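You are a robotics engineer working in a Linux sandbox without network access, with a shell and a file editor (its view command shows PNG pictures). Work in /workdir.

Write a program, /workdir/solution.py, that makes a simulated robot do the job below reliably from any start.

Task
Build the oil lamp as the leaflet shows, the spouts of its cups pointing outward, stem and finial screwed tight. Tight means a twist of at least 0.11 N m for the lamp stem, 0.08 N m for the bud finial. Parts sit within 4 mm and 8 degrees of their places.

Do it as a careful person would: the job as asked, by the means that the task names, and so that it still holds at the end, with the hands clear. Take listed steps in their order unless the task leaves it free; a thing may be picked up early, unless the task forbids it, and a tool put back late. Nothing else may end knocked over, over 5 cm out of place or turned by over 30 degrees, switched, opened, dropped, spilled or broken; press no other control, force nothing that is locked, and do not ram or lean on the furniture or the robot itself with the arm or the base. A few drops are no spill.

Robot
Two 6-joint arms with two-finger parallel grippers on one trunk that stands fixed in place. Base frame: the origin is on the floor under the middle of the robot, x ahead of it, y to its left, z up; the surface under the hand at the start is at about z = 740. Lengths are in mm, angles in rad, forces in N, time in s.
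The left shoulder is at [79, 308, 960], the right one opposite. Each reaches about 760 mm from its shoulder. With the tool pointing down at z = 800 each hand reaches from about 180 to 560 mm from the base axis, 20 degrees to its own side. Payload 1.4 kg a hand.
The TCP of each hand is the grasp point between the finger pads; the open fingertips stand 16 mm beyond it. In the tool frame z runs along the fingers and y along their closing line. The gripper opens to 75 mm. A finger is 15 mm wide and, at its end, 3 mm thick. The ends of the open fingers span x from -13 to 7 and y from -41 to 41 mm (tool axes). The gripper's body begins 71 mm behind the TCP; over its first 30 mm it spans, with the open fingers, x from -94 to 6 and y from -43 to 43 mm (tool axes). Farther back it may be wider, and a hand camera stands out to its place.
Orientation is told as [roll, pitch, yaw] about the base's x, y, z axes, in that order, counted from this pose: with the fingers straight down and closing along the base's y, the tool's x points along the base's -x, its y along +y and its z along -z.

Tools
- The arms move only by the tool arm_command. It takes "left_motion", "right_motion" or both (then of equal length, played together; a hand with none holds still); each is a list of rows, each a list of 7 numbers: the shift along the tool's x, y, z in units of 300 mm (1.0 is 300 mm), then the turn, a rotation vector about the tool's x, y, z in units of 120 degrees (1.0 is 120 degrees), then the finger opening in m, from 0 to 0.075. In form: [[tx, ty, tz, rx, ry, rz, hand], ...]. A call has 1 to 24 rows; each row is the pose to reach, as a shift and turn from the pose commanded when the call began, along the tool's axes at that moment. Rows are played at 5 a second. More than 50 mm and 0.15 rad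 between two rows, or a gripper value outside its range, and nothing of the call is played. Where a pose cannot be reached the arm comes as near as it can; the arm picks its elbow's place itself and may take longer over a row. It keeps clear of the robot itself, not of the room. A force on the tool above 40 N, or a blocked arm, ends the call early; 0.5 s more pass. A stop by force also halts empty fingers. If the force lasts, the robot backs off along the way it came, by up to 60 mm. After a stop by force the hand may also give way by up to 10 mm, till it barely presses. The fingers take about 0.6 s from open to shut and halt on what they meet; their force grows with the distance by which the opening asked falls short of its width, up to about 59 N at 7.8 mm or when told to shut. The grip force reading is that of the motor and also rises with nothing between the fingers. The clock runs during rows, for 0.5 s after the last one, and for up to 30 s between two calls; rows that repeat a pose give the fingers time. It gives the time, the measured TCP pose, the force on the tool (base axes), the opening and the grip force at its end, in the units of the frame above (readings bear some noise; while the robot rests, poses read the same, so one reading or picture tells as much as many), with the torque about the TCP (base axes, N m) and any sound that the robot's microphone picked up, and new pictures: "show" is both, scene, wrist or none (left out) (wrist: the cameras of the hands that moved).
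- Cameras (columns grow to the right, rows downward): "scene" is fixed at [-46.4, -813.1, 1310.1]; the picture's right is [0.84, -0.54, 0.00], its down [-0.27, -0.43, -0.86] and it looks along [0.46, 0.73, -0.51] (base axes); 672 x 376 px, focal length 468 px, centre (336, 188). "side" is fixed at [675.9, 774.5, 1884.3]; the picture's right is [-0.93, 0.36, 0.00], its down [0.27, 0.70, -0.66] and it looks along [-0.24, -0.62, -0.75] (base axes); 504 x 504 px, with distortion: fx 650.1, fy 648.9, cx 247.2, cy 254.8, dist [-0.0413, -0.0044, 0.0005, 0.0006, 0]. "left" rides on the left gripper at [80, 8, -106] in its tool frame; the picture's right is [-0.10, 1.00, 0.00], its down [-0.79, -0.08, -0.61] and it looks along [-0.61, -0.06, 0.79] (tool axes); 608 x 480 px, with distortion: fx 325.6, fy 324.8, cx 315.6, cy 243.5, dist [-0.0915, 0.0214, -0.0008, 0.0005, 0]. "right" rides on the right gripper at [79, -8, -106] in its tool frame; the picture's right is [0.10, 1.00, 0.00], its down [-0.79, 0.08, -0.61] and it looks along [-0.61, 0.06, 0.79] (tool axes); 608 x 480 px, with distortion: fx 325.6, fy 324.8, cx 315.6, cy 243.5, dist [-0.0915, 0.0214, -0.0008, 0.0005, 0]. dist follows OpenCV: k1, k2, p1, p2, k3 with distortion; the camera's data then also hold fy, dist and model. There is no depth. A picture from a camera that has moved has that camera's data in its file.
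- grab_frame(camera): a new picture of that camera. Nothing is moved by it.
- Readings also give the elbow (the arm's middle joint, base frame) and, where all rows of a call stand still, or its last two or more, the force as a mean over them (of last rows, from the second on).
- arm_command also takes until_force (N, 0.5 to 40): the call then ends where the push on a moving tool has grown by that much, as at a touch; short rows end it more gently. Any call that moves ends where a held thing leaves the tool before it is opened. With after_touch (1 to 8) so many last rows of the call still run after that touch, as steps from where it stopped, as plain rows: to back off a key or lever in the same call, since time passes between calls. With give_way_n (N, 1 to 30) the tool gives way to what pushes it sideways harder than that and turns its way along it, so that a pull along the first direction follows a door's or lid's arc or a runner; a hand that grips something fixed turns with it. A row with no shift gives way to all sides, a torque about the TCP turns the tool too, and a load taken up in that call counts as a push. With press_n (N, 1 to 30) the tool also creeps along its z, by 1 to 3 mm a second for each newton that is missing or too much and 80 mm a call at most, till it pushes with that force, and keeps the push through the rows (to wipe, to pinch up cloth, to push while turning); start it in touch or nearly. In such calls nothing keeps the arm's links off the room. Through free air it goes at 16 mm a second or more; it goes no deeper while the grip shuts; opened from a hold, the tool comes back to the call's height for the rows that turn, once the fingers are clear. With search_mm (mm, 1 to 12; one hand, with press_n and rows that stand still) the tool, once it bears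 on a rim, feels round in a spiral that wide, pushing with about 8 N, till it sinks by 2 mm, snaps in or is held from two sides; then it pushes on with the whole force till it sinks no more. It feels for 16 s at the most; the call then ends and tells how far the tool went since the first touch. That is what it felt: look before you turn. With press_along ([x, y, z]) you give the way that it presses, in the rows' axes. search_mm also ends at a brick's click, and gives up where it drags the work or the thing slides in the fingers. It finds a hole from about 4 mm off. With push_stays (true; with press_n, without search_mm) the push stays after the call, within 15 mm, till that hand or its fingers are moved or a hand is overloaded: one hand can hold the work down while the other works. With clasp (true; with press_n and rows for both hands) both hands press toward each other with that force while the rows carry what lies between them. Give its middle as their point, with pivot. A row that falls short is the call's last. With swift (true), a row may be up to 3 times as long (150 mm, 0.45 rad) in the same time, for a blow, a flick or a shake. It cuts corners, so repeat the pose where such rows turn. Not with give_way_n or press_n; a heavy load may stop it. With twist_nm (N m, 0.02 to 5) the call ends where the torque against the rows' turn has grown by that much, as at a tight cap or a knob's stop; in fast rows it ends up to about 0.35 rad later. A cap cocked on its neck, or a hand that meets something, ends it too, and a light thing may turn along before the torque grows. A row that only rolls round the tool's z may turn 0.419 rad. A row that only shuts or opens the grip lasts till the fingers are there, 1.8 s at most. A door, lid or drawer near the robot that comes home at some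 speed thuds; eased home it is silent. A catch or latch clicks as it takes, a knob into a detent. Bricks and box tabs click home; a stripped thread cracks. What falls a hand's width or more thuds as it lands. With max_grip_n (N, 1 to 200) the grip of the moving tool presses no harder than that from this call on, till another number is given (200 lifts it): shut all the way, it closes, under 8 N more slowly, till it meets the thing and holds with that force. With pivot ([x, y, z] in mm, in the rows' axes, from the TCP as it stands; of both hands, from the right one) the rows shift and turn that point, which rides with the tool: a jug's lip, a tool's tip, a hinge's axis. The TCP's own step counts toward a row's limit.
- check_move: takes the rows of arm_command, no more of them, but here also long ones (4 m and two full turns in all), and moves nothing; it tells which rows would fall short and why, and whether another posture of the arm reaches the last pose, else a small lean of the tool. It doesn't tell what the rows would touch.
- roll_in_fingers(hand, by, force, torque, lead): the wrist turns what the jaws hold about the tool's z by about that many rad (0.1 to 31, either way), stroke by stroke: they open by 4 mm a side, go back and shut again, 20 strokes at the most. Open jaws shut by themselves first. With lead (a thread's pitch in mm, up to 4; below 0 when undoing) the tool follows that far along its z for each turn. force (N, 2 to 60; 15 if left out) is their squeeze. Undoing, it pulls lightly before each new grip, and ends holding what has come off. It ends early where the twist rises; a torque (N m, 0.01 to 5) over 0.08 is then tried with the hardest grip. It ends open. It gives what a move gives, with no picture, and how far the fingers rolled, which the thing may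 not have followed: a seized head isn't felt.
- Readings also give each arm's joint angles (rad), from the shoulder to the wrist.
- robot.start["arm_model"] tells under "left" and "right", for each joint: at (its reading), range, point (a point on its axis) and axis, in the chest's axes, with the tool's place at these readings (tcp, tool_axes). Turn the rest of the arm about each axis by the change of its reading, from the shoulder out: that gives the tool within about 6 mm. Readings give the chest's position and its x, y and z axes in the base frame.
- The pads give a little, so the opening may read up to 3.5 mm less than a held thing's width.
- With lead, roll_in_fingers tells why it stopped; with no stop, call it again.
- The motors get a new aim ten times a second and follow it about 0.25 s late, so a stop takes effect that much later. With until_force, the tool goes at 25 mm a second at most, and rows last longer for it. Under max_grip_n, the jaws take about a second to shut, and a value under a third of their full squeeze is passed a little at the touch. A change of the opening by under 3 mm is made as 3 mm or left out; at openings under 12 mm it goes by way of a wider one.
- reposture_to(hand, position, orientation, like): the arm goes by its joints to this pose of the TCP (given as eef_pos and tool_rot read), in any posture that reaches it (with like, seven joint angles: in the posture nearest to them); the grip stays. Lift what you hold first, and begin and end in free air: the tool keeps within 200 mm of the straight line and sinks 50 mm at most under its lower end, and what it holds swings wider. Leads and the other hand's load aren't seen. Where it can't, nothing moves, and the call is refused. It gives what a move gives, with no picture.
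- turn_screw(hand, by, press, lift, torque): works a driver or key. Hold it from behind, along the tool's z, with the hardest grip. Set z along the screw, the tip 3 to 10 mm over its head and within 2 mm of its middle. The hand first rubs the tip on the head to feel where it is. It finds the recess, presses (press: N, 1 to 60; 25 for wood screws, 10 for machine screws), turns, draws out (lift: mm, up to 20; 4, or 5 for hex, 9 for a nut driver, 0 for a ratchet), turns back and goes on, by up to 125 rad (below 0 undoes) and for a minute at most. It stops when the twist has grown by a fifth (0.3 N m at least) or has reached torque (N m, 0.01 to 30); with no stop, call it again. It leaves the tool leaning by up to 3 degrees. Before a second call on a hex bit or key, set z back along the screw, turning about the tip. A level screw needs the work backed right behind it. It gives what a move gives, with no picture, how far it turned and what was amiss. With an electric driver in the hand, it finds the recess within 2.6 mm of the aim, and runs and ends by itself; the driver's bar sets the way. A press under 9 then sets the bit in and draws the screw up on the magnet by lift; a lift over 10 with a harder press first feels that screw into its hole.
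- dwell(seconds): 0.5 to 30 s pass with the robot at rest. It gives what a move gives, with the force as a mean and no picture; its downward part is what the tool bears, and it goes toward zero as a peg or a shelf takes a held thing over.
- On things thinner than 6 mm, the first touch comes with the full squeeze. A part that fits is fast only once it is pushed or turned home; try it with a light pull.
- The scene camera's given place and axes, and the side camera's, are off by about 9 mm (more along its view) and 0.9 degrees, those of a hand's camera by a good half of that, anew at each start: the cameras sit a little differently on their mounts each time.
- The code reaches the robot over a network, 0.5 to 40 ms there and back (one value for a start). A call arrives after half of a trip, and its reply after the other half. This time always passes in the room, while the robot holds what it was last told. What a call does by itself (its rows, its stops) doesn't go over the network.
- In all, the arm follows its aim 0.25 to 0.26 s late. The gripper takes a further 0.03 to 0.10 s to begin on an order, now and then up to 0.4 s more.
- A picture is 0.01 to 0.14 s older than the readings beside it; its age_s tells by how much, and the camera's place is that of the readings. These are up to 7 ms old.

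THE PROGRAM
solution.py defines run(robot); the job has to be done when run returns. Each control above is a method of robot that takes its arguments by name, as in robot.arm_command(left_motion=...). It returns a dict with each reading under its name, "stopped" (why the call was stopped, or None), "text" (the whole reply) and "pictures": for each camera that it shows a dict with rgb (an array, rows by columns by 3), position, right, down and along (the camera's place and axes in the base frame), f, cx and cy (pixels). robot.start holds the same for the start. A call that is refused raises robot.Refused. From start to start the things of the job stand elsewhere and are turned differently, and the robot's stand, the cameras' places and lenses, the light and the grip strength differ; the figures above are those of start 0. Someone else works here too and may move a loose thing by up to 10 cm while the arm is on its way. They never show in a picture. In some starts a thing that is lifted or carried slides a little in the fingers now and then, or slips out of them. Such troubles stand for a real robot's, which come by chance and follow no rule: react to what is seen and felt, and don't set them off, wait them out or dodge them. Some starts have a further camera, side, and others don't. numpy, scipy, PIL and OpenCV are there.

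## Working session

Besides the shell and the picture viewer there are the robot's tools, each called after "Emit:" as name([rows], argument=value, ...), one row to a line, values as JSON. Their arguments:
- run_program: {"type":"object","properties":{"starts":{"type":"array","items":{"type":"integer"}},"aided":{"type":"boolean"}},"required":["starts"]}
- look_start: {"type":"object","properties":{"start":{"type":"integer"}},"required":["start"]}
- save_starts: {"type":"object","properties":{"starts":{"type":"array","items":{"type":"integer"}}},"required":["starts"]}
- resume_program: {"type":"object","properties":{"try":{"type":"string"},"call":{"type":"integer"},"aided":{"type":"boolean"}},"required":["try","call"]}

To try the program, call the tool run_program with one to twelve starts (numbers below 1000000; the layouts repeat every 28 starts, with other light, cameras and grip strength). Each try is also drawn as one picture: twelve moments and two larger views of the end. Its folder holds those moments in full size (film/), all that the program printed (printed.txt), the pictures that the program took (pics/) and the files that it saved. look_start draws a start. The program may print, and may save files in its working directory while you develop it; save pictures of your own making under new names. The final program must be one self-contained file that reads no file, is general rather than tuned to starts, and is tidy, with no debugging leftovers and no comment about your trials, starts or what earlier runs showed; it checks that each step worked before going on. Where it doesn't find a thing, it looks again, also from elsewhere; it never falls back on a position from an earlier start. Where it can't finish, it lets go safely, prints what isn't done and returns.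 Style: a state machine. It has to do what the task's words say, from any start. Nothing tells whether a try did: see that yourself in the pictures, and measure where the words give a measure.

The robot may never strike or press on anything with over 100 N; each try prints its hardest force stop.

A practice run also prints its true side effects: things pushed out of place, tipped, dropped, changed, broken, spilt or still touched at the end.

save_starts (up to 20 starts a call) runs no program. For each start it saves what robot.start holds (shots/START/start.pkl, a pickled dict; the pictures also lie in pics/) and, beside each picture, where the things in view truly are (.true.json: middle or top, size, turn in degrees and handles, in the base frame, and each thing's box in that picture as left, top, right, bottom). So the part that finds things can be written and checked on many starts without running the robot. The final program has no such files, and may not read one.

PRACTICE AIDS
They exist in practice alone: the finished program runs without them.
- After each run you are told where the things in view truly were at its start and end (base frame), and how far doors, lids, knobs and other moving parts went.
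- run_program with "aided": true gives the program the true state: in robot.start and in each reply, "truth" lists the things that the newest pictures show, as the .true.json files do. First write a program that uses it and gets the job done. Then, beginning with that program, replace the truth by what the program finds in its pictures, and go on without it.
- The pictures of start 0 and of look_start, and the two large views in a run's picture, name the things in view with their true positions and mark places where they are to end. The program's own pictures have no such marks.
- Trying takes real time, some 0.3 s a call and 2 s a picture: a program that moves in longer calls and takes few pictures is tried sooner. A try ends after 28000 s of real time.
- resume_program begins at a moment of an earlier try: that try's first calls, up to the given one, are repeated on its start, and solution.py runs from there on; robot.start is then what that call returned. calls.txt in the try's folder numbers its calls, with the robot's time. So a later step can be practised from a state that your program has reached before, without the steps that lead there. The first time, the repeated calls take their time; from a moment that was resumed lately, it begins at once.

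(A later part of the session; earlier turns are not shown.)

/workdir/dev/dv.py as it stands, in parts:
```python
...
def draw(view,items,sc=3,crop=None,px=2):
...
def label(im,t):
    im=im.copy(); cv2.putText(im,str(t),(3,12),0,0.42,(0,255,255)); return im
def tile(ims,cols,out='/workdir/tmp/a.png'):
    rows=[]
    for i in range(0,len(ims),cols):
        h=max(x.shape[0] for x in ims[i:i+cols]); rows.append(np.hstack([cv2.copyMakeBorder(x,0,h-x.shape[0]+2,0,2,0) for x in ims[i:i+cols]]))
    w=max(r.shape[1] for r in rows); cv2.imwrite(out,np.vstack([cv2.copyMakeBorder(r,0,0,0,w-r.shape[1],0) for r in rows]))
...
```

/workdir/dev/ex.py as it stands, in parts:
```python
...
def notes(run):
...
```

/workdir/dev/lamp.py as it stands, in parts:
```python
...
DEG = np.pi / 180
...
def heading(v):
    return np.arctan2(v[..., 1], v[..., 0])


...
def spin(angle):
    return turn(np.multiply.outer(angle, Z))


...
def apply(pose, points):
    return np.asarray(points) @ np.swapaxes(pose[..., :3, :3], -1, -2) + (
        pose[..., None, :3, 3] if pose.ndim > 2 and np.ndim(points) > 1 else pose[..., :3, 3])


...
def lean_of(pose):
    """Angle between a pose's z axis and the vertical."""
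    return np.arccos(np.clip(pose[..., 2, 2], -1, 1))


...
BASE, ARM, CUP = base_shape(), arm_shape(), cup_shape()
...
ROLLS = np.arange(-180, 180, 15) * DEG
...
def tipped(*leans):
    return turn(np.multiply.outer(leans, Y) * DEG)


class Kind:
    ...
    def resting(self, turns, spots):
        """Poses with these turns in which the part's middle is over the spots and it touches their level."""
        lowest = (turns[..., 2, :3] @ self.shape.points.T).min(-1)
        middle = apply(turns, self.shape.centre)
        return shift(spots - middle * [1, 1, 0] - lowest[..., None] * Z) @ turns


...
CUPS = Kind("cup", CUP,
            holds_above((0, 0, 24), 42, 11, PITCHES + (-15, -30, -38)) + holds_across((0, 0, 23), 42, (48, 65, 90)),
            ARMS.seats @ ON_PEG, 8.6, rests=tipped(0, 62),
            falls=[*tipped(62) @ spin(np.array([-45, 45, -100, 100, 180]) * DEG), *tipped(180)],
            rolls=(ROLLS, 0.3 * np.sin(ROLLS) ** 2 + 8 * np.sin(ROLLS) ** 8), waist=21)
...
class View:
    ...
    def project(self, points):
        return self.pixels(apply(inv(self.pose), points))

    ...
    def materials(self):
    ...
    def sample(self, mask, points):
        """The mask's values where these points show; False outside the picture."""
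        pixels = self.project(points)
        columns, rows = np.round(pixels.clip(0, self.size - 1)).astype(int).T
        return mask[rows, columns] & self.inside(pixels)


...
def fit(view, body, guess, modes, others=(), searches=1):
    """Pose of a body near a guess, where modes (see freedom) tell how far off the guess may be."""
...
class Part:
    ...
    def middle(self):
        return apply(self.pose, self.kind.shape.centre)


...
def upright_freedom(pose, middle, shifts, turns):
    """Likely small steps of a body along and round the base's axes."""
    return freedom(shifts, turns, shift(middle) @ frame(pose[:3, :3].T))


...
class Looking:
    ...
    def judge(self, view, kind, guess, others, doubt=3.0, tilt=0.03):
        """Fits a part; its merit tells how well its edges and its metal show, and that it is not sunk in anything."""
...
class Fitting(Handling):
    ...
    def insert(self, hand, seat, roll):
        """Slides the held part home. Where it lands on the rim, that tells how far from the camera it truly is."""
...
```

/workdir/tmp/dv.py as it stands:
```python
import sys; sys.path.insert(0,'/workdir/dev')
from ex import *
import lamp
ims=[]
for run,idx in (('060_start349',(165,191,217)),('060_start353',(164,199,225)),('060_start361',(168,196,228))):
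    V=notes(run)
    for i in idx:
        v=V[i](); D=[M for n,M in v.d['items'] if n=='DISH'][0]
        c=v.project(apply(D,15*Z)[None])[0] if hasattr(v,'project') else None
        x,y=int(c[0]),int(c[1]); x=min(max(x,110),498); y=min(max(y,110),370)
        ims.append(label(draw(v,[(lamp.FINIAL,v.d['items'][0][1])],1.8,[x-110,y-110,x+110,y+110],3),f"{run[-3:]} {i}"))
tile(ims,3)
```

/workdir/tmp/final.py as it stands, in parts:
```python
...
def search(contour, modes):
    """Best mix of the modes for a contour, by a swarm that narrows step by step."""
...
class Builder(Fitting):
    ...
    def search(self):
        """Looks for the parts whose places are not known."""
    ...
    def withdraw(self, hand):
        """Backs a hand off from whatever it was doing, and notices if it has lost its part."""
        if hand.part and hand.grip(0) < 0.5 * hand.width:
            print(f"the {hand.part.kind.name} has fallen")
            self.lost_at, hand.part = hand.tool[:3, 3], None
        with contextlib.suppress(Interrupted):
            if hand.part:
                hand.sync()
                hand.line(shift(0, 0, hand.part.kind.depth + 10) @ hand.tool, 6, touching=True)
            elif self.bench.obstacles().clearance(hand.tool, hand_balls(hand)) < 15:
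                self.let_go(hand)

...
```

```bash
cd /workdir; sed -n '/def recognise/,$p' src/55_looking*; grep -n "def effort" -A28 src/*.py | cut -d- -f3- | cut -c1-130
```

```text
    def recognise(self, view, blob, unknown, others, any_way):
        """The part that explains a blob best; any_way also tries turns in which it could not rest on its own."""
        materials, guesses = view.materials, []
        blob = binary_fill_holes(blob) & (blob | ~materials.felt)
        evidence = np.where(blob, 1, np.where(materials.felt, -1, -0.5) * ~unknown).astype(np.float32)
        spot = np.median(view.ground_of(blob, BOARD + 12, 1), 0)
        spot[2] = self.bench.floor(spot)
        for kind in LEAFLET_ORDER:
            if self.bench.free_seats(kind):
                turns = (spin(ROLLS[::1 + (kind is CUPS)])[:, None] @ np.r_[kind.rests, kind.falls]).reshape(-1, 4, 4)
                if any_way and self.missing(kind) > 0:
                    turns = np.r_[turns, frame(Rotation.random(1200 if kind is ARMS else 250, 1).as_matrix())]
                elif not any_way:
                    turns = turns[lean_of(turns) < 130 * DEG]
                if kind.round:
                    turns = turns[np.unique(np.round(8 * turns[:, :3, 2]), axis=0, return_index=True)[1]]
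                poses, merits = overlay(view, kind.shape.fine_skin, 2, kind.resting(turns, spot), evidence, blob)
                merits *= np.where(lean_of(poses) > 130 * DEG, 0.9, 1)
                guesses += [(merits[k], kind, poses[k]) for k in np.argsort(-merits)[:12 if any_way else 3]]
        guesses.sort(key=lambda guess: -guess[0])
        best, most = None, -np.inf
        for cover, kind, pose in guesses[:20 if any_way else 7]:
            if cover > 0.6 * guesses[0][0] and norm(apply(pose, kind.shape.centre) - spot) < 90:
                level = (self.bench.floor(apply(pose, kind.shape.skin)) == spot[2]).all()
                for tilt in (0.03,) if level and not any_way else (0.03, 0.2):
                    part = self.judge(view, kind, pose, others, tilt=tilt)
                    mask = view.silhouette([(kind.shape, part.pose)])
                    merit = part.merit + 0.5 * (evidence * mask).sum() / blob.sum() - 0.1 * tilt
                    points = apply(part.pose, kind.shape.skin)
                    afloat = abs((points[:, 2] - self.bench.floor(points)).min())
                    merit -= 0.12 * (lean_of(part.pose) > 130 * DEG) + 0.012 * max(afloat - 3, 0)
                    if merit > most:
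                        best, most = part, merit
        return best and self.retilt(view, best, others)

    def enlist(self, part):
        self.bench.loose.append(part)
        self.forget_extra(part.kind)

    def loose_of(self, kind):
        return [part for part in self.bench.loose if part.kind is kind]

    def forget_extra(self, kind):
        """Of too many known parts of a kind, drops the least sure loose one."""
        if self.missing(kind) < 0 and self.loose_of(kind):
            self.bench.loose.remove(min(self.loose_of(kind), key=lambda part: part.merit))

    def scan(self, view, any_way=False):
        """Brings the loose parts up to date with a view; gives the masks of what it hides and of unexplained metal."""
        bench, materials, eye = self.bench, view.materials, view.pose[:3, 3]
        hidden = materials.hidden | grown(view.silhouette(bench.lamp_shapes() + bench.furniture()), 4)
        for part in list(bench.loose):
            points = apply(part.pose, part.kind.shape.skin)
            shown = view.sample(~hidden, points).mean()
            if shown > 0.5 and view.sample(grown(materials.metal, 3) & ~hidden, points).mean() < 0.35 * shown:
                note("gone", view, [(part.kind.shape, part.pose)], part.kind.name, part.middle)  #DEV
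                bench.loose.remove(part)
        for seat in bench.board @ RACK_SEATS if self.missing(ARMS) > 0 else []:
            middle = apply(seat, ARM.centre)
            if norm(middle - eye) < CLOSE + 40 and all(norm(part.middle - middle) > 18 for part in bench.loose):
                part = self.judge(view, ARMS, seat, bench.shapes(), 4)
                may_lean = part.merit < SEEN and bench.site is not None
                for offset in ((-5, -7, 0), (-5, 7, 0), (5, 0, 0)) if may_lean else ():
                    other = self.judge(view, ARMS, seat @ shift(offset) @ LEANING_ON_RACK, bench.shapes(), 5, 0.12)
                    part = max(part, other, key=lambda each: each.merit)
                note("rack", view, [(ARM, part.pose)], part.merit, step_of(inv(seat) @ part.pose))  #DEV
                if part.merit > SEEN:
                    self.enlist(part)
        rest = grown(grown(materials.metal & ~hidden, -1), 1)
        for blob in blobs(rest, 60):
            for _ in range(3):
                known = grown(view.silhouette([(part.kind.shape, part.pose) for part in bench.loose]), 4)
                rest &= ~known
                piece = (blobs(blob & rest, 60) or [None])[0]
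                if piece is None:
                    break
                spot = view.ground_of(piece, BOARD + 12, 1).mean(0)
                area = piece.sum() * (apply(inv(view.pose), spot)[2] / view.focal[0]) ** 2
                beside = any(norm(part.middle - spot) < part.kind.shape.radius + 4 for part in bench.loose)
                if area < (260 if beside else 110) or not self.in_region(spot):
                    rest &= ~piece
                    continue
                cut = np.pad(materials.hidden[2:-2, 2:-2], 2, constant_values=True)[grown(piece, 3) & ~piece].mean()
                if norm(spot - eye) > CLOSE or cut > 0.15:
                    break
                part = self.recognise(view, piece, hidden | known, bench.shapes(), any_way)
                if part: note("part", view, [(part.kind.shape, part.pose)], part.kind.name, part.merit, part.middle, lean_of(part.pose) / DEG, heading(part.pose[:3, 0]) / DEG, area)  #DEV
                if not part or part.merit < SEEN:
                    break
                self.enlist(part)
        return hidden, rest

    def in_region(self, points):
        local = apply(inv(self.bench.board), points)
        return (abs(local[..., :2] - [50, 0]) < [240, 480]).all(-1)

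    def explore(self, near=None, looks=24):
        """Looks over the bench, first round a given place, till all parts are known."""
        cells = apply(self.bench.board, np.mgrid[-175:286:15, -470:471:15, 12:13].reshape(3, -1).T)
        doubts = np.ones(len(cells)) if near is None else 0.05 + 20 * np.exp(-(norm((cells - near)[:, :2]) / 90) ** 2)
        tries, metal = np.zeros(len(cells)), np.zeros(len(cells), bool)
        targets = apply(self.bench.board, np.mgrid[-130:231:90, -420:421:105, 12:13].reshape(3, -1).T)
        choices = [(hand, tool) for hand in self.hands if hand.calibrated
                   for tool in self.outlooks(hand, targets, (215, 260, 330), (-70, -25, 25, 70), (-8, 8, 24))]
        sides = np.array([self.hands.index(hand) for hand, _ in choices])
        cameras = np.array([tool @ hand.mount() for hand, tool in choices])
        seen = apply(inv(cameras).astype(np.float32), cells.astype(np.float32))
        depths, distances = np.maximum(seen[..., 2], 1), norm(seen)
        across, down = abs(seen[..., 0]) / depths, seen[..., 1] / depths
        shows = (depths > 1) & (down > -0.66) & (across < 0.8) & ((down < -0.25) | (down < 0.2) & (across < 0.2))
        lamp = cKDTree(np.concatenate([apply(pose, shape.skin) for shape, pose in self.bench.lamp_shapes()])[::3])
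        behind = np.flatnonzero(norm((cells - self.bench.lamp.middle)[:, :2]) < 190)
        for share in (0.15, 0.25, 0.35):
            between = cells[behind] + share * (cameras[:, None, :3, 3] - cells[behind])
            shows[:, behind] &= lamp.query(between, distance_upper_bound=16)[0] > 16
        for _ in range(looks):
            if not any(self.missing(kind) > 0 for kind in LEAFLET_ORDER):
                break
            sharp = np.clip((CLOSE - 15 - distances) / 50, 0, 1.5)
            gains = (shows * np.where(metal, sharp, 0.4 * (distances < 450) + 0.4 * sharp)) @ doubts
            gains *= np.where([hand in self.away for hand in self.hands], 0.4, 1)[sides]
            best = gains.argmax()
            if gains[best] < 0.3:
                break
            view = self.look_from(*choices[best])
            if self.bench.site is None:
                self.views.append(view)
                self.map_furniture()
            hidden, rest = self.scan(view, (tries[shows[best] & metal] >= 2).any())
            shown = view.sample(~hidden, cells) & (distances[best] < 450)
            found = view.sample(grown(rest, 5), cells)
            tries += shows[best]
            metal = found | metal & ~shown
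            doubts = np.where(found, 40 * 0.4 ** tries, np.where(shown, 0, np.where(shows[best], 0.3, 1) * doubts))
            shows[best] = False
            note("explored", view, self.bench.shapes(), choices[best][0].name, gains[best], doubts.sum(), metal.sum(), [self.missing(kind) for kind in LEAFLET_ORDER])  #DEV
src/50_bench.py:135:def effort(hand, tools, openings, obstacles, lift=30):
    """Cost of working at these tool poses, which are reached from behind and left upward."""
    shape = tools.shape[:-2]
    tools, openings = tools.reshape(-1, 4, 4), np.broadcast_to(np.minimum(openings, OPEN), shape).ravel()
    slant = abs(tools[:, 2, 1])
    costs = np.where(hand.calibrated & (slant < 0.45) & (tools[:, 2, 2] < -0.5), (slant / 0.2) ** 2, np.inf)
    for poses, weight in ((tools, 1), (tools @ shift(0, 0, -40), 0.3), (shift(0, 0, lift) @ tools, 0.3)):
        left = np.isfinite(costs)
        if left.any():
            costs[left] += weight * hand.strain(poses[left])
    for opening in np.unique(openings):
        balls = gripper_balls(opening)
        tips, fingers, body = balls[:, 2] >= -10, (balls[:, 2] < -10) & (balls[:, 2] > -70), balls[:, 2] <= -70
        for poses, group, least, wanted in ((tools, tips, -3, 3), (tools, fingers, -2, 10), (tools, body, 3, 22),
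                                            (tools @ shift(0, 0, -36), slice(None), -1, 10),
                                            (shift(0, 0, 34) @ tools, slice(None), -1, 10)):
            left = np.isfinite(costs) & (openings == opening)
            if left.any():
                gaps = obstacles.clearance(poses[left], balls[group], wanted)
                costs[left] += np.where(gaps > least, 2 * (1 - gaps / wanted) ** 2, np.inf)
    return costs.reshape(shape)


def blindness(eyes, target, obstacles):
    """Cost of camera places whose view of a low point is blocked."""
    points = target + np.linspace(0.1, 0.9, 25)[:, None] * (eyes[..., None, :] - target)
    gaps = obstacles.tree.query(points, distance_upper_bound=14)[0]
    gaps = np.where(points[..., 2] > target[2] + 30, gaps, 14).min(-1).clip(max=14)
    return np.where(gaps > 4, 4 * (1 - gaps / 14) ** 2, np.inf)
```

```bash
cd /workdir; for f in runs/04[4-9]_*/out.txt runs/05*/out.txt runs/062*/out.txt; do n=$(grep -h "has fallen" $f | sed 's/the //; s/ has fallen//' | tr '\n' ' '); e=$(grep -h "^Not done\|lamp is built" $f | cut -c1-60); if [ -n "$n" ] || [ "$e" != "The lamp is built." ]; then echo "${f:5:12} | $n| $e"; fi; done; ls -d runs/04[4-9]_* runs/05* runs/062* | wc -l
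```

```text
046_start114 | | 
046_start118 | | 
046_start123 | cup | The lamp is built.
046_start134 | | 
047_start142 | cup | Not done: 2 x cup not fitted; 1 x dish not fitted; 1 x finia
047_start143 | arm | 
047_start146 | dish | The lamp is built.
047_start157 | arm | The lamp is built.
047_start158 | cup | Not done: 1 x finial not fitted
047_start163 | | Not done: 1 x arm not fitted; 1 x collar not fitted; 1 x ste
047_start164 | cup cup | The lamp is built.
048_start168 | arm arm | Not done: 4 x arm not fitted; 1 x collar not fitted; 1 x ste
048_start171 | cup | The lamp is built.
048_start175 | stem | The lamp is built.
048_start187 | | Not done: 1 x stem not fitted; 5 x cup not fitted; 1 x dish 
048_start191 | dish | The lamp is built.
049_start215 | arm | Not done: 1 x arm not fitted; 1 x collar not fitted; 1 x ste
049_start216 | cup | The lamp is built.
049_start217 | dish | The lamp is built.
049_start222 | | Not done: 2 x cup not fitted; 1 x dish not fitted; 1 x finia
050_start239 | cup | The lamp is built.
051_start250 | | 
052_start250 | | 
053_start225 | | 
053_start230 | | 
053_start250 | | 
054_start250 | | 
055_start275 | arm cup | The lamp is built.
055_start278 | dish | The lamp is built.
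056_start282 | arm | The lamp is built.
056_start293 | arm | The lamp is built.
056_start299 | | Not done: 1 x arm not fitted; 1 x collar not fitted; 1 x ste
056_start305 | arm | The lamp is built.
057_start312 | finial | The lamp is built.
057_start319 | arm finial | The lamp is built.
057_start325 | arm finial | The lamp is built.
057_start332 | arm finial | The lamp is built.
058_start347 | arm | The lamp is built.
058_start350 | cup | The lamp is built.
058_start357 | cup | The lamp is built.
058_start361 | arm arm | The lamp is built.
059_start372 | arm arm arm cup | Not done: 1 x cup not fitted; 1 x dish not fitted; 1 x finia
062_start395 | cup | Not done: 1 x cup not fitted; 1 x dish not fitted; 1 x finia
062_start418 | cup | Not done: 1 x cup not fitted; 1 x dish not fitted; 1 x finia
98
```

```bash
cd /workdir; cat > tmp/carries.py <<'E'
import glob,re,collections
T=collections.Counter(); F=collections.Counter()
for f in sorted(glob.glob('runs/04[6-9]_*/out.txt')+glob.glob('runs/05[05-9]_*/out.txt')+glob.glob('runs/062_*/out.txt')):
    cur=None; key=None; last=None; seq=[]
    for l in open(f):
        w=l.split()
        if len(w)>2 and w[1]=='plan': 
            cur=(w[2], 'skew' if w[-1]!='0' else ('direct' if ' True ' in l else 'detour'))
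        if len(w)>2 and w[1]=='clear': cur=(w[2],'clear')
        if len(w)>2 and w[1]=='grip': g=w[2]
        if len(w)>2 and w[1].startswith('held#') and cur: 
            T[cur]+=1; key=cur; 
            if cur[0]=='cup' and cur[1] in('skew','detour'): seq.append(cur[1]+':'+g)
            cur=None
        if len(w)>2 and w[1]=='set' and w[3]=='cup' and seq: seq.append('L'+l.split(']')[1].split()[0][:-3])
        if 'has fallen' in l:
            k=key if not cur else cur
            if cur: T[cur]+=1
            F[k]+=1
            if k[0]=='cup': seq.append('FELL-'+k[1])
    if seq: print(f[5:17],int(re.search(r'start(\d+)',f)[1])%28,' '.join(seq))
for k in sorted(T): print(k,T[k],F[k])
E
python tmp/carries.py
```

```text
046_start116 4 detour:41.00 L0
046_start122 10 detour:40.90 L0
046_start123 11 FELL-clear L0 L0
046_start125 13 detour:40.90 L0
047_start142 2 FELL-direct
047_start146 6 detour:40.90 L0
047_start158 18 FELL-direct detour:40.00 L0 skew:42.50 L61
047_start162 22 detour:40.90 L0
047_start164 24 FELL-direct FELL-direct
048_start171 3 FELL-direct skew:45.30 L63 skew:44.90 L61 skew:41.40 L60 skew:41.20 L0
048_start175 7 skew:45.80 L64 skew:46.90 L64 skew:45.10 L59 skew:40.60 L0
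048_start186 18 detour:40.00 L0
048_start191 23 detour:40.80 L0 detour:40.80 L0
049_start196 0 skew:40.00 L64
049_start216 20 FELL-detour detour:40.90 L0
049_start217 21 detour:39.80 L0 skew:42.50 L62
049_start223 27 detour:40.80 L0
050_start227 3 skew:45.90 L62 skew:44.80 L62 skew:46.80 L0
050_start230 6 detour:40.60 L0
050_start239 15 FELL-direct
050_start243 19 skew:42.20 L60 skew:40.80 L0
050_start250 26 skew:40.30 L28 skew:48.10 L63 skew:40.10 L0
055_start253 1 detour:40.90 L0
055_start255 3 skew:46.10 L63 skew:45.80 L64 skew:46.60 L0
055_start268 16 detour:40.20 L0
055_start271 19 detour:42.80 L0
055_start275 23 FELL-direct skew:39.80 L0
055_start278 26 skew:40.90 L26 skew:37.80 L82 skew:40.70 L0
056_start287 7 skew:46.40 L63 skew:46.10 L64 skew:46.40 L63 skew:46.40 L63 skew:46.10 L0
056_start290 10 detour:40.60 L0
056_start296 16 detour:40.20 L0
057_start312 4 detour:40.90 L0
057_start326 18 detour:40.90 L0
057_start327 19 detour:41.00 L0
057_start328 20 skew:40.60 L0
058_start349 13 detour:41.10 L0 detour:41.10 L0
058_start350 14 FELL-direct
058_start357 21 FELL-direct skew:42.20 L62
059_start367 3 skew:46.00 L64 skew:45.50 L60 skew:46.00 L0
059_start370 6 detour:41.00 L0
059_start372 8 FELL-direct
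059_start383 19 skew:42.10 L61
059_start390 26 skew:40.80 L24 skew:37.80 L62 skew:38.80 L89 skew:41.40 L62 skew:41.70 L60 skew:41.20 L0
062_start392 0 skew:40.00 L64
062_start395 3 skew:45.90 L63 skew:44.10 L62 skew:39.90 L63 FELL-skew
062_start411 19 detour:40.90 L0
062_start418 26 skew:41.00 L24 skew:42.90 L65 FELL-skew
('arm', 'detour') 25 1
('arm', 'direct') 445 17
('collar', 'clear') 12 0
('collar', 'detour') 2 0
('collar', 'direct') 82 0
('cup', 'clear') 81 1
('cup', 'detour') 26 1
('cup', 'direct') 415 10
('cup', 'skew') 49 2
('dish', 'detour') 5 0
('dish', 'direct') 80 4
('finial', 'clear') 32 0
('finial', 'detour') 10 0
('finial', 'direct') 80 3
('finial', 'skew') 29 1
('stem', 'clear') 41 0
('stem', 'detour') 57 0
('stem', 'direct') 82 0
('stem', 'skew') 43 1
```

```bash
cd /workdir; cat > tmp/ud.py <<'E'
import sys; sys.path.insert(0,'/workdir/dev')
from ex import *
import lamp
from lamp import *
class B: 
    def in_rack(s,p): return np.zeros(len(p))
class L(lamp.Builder):
    def __init__(s): s.bench=B()
l=L(); ims=[]
for run,z,idx in (('062_start418',749,(290,298,304,327,335,339,343)),('062_start395',740,(303,306,309,312,317,352,358,361,397))):
    V=notes(run)
    for i in idx:
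        v=V[i](); M=v.d['items'][0][1]; mid=apply(M,CUP.centre)
        best=None
        G=[CUPS.resting(spin(r)@tipped(180)[0],np.r_[mid[:2]+d,z]) for r in ROLLS[::3] for d in ([0,0],[6,0],[-6,0],[0,6],[0,-6])]
        ps=[l.judge(v,CUPS,g,[],4,0.03) for g in G]
        p=max(ps,key=lambda q:q.merit)
        pts=apply(p.pose,CUP.skin)
        f=fit(v,CUP,p.pose,upright_freedom(p.pose,CUP.centre,1,0.02),[],0)
        print(run,i,'merit',round(p.merit,2),'score',round(f.score,2),'metal',round(v.sample(v.materials.metal,pts).mean(),2),p.middle.round(0),(lean_of(p.pose)/DEG).round(0),(heading(p.pose[:3,0])/DEG).round(0))
        c=v.project(p.middle[None])[0]; x,y=int(c[0]),int(c[1]); x=min(max(x,55),553); y=min(max(y,55),425)
        ims.append(label(draw(v,[(CUP,p.pose)],2.2,[x-55,y-55,x+55,y+55],3),f"{run[-3:]} {i}"))
        m=(v.materials.metal[y-55:y+55,x-55:x+55]*255).astype(np.uint8); ims.append(cv2.resize(np.dstack([m]*3),None,fx=2.2,fy=2.2))
tile(ims,8)
E
python tmp/ud.py
```

```text
062_start418 290 merit 0.48 score 0.47 metal 0.86 [ 571. -251.  763.] 179.0 121.0
062_start418 298 merit 0.53 score 0.53 metal 0.85 [ 572. -251.  761.] 179.0 118.0
062_start418 304 merit 0.66 score 0.67 metal 0.77 [ 570. -251.  763.] 179.0 119.0
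062_start418 327 merit 0.49 score 0.5 metal 0.86 [ 571. -254.  763.] 178.0 122.0
062_start418 335 merit 0.53 score 0.54 metal 0.84 [ 572. -252.  761.] 178.0 118.0
062_start418 339 merit 0.67 score 0.67 metal 0.86 [ 570. -255.  762.] 179.0 118.0
062_start418 343 merit 0.55 score 0.54 metal 0.83 [ 572. -254.  762.] 179.0 118.0
062_start395 303 merit 0.5 score 0.49 metal 0.81 [585. 446. 756.] 179.0 -19.0
062_start395 306 merit 0.53 score 0.52 metal 0.91 [586. 448. 755.] 179.0 -16.0
062_start395 309 merit 0.59 score 0.6 metal 0.92 [586. 453. 754.] 179.0 2.0
062_start395 312 merit 0.62 score 0.62 metal 0.9 [588. 452. 758.] 178.0 -19.0
062_start395 317 merit 0.6 score 0.6 metal 0.9 [586. 450. 756.] 179.0 -19.0
062_start395 352 merit 0.59 score 0.59 metal 0.9 [586. 452. 755.] 178.0 -18.0
062_start395 358 merit 0.51 score 0.51 metal 0.92 [586. 452. 758.] 178.0 -16.0
062_start395 361 merit 0.53 score 0.53 metal 0.93 [585. 449. 756.] 179.0 -15.0
062_start395 397 merit 0.61 score 0.61 metal 0.89 [586. 450. 756.] 178.0 -19.0
```

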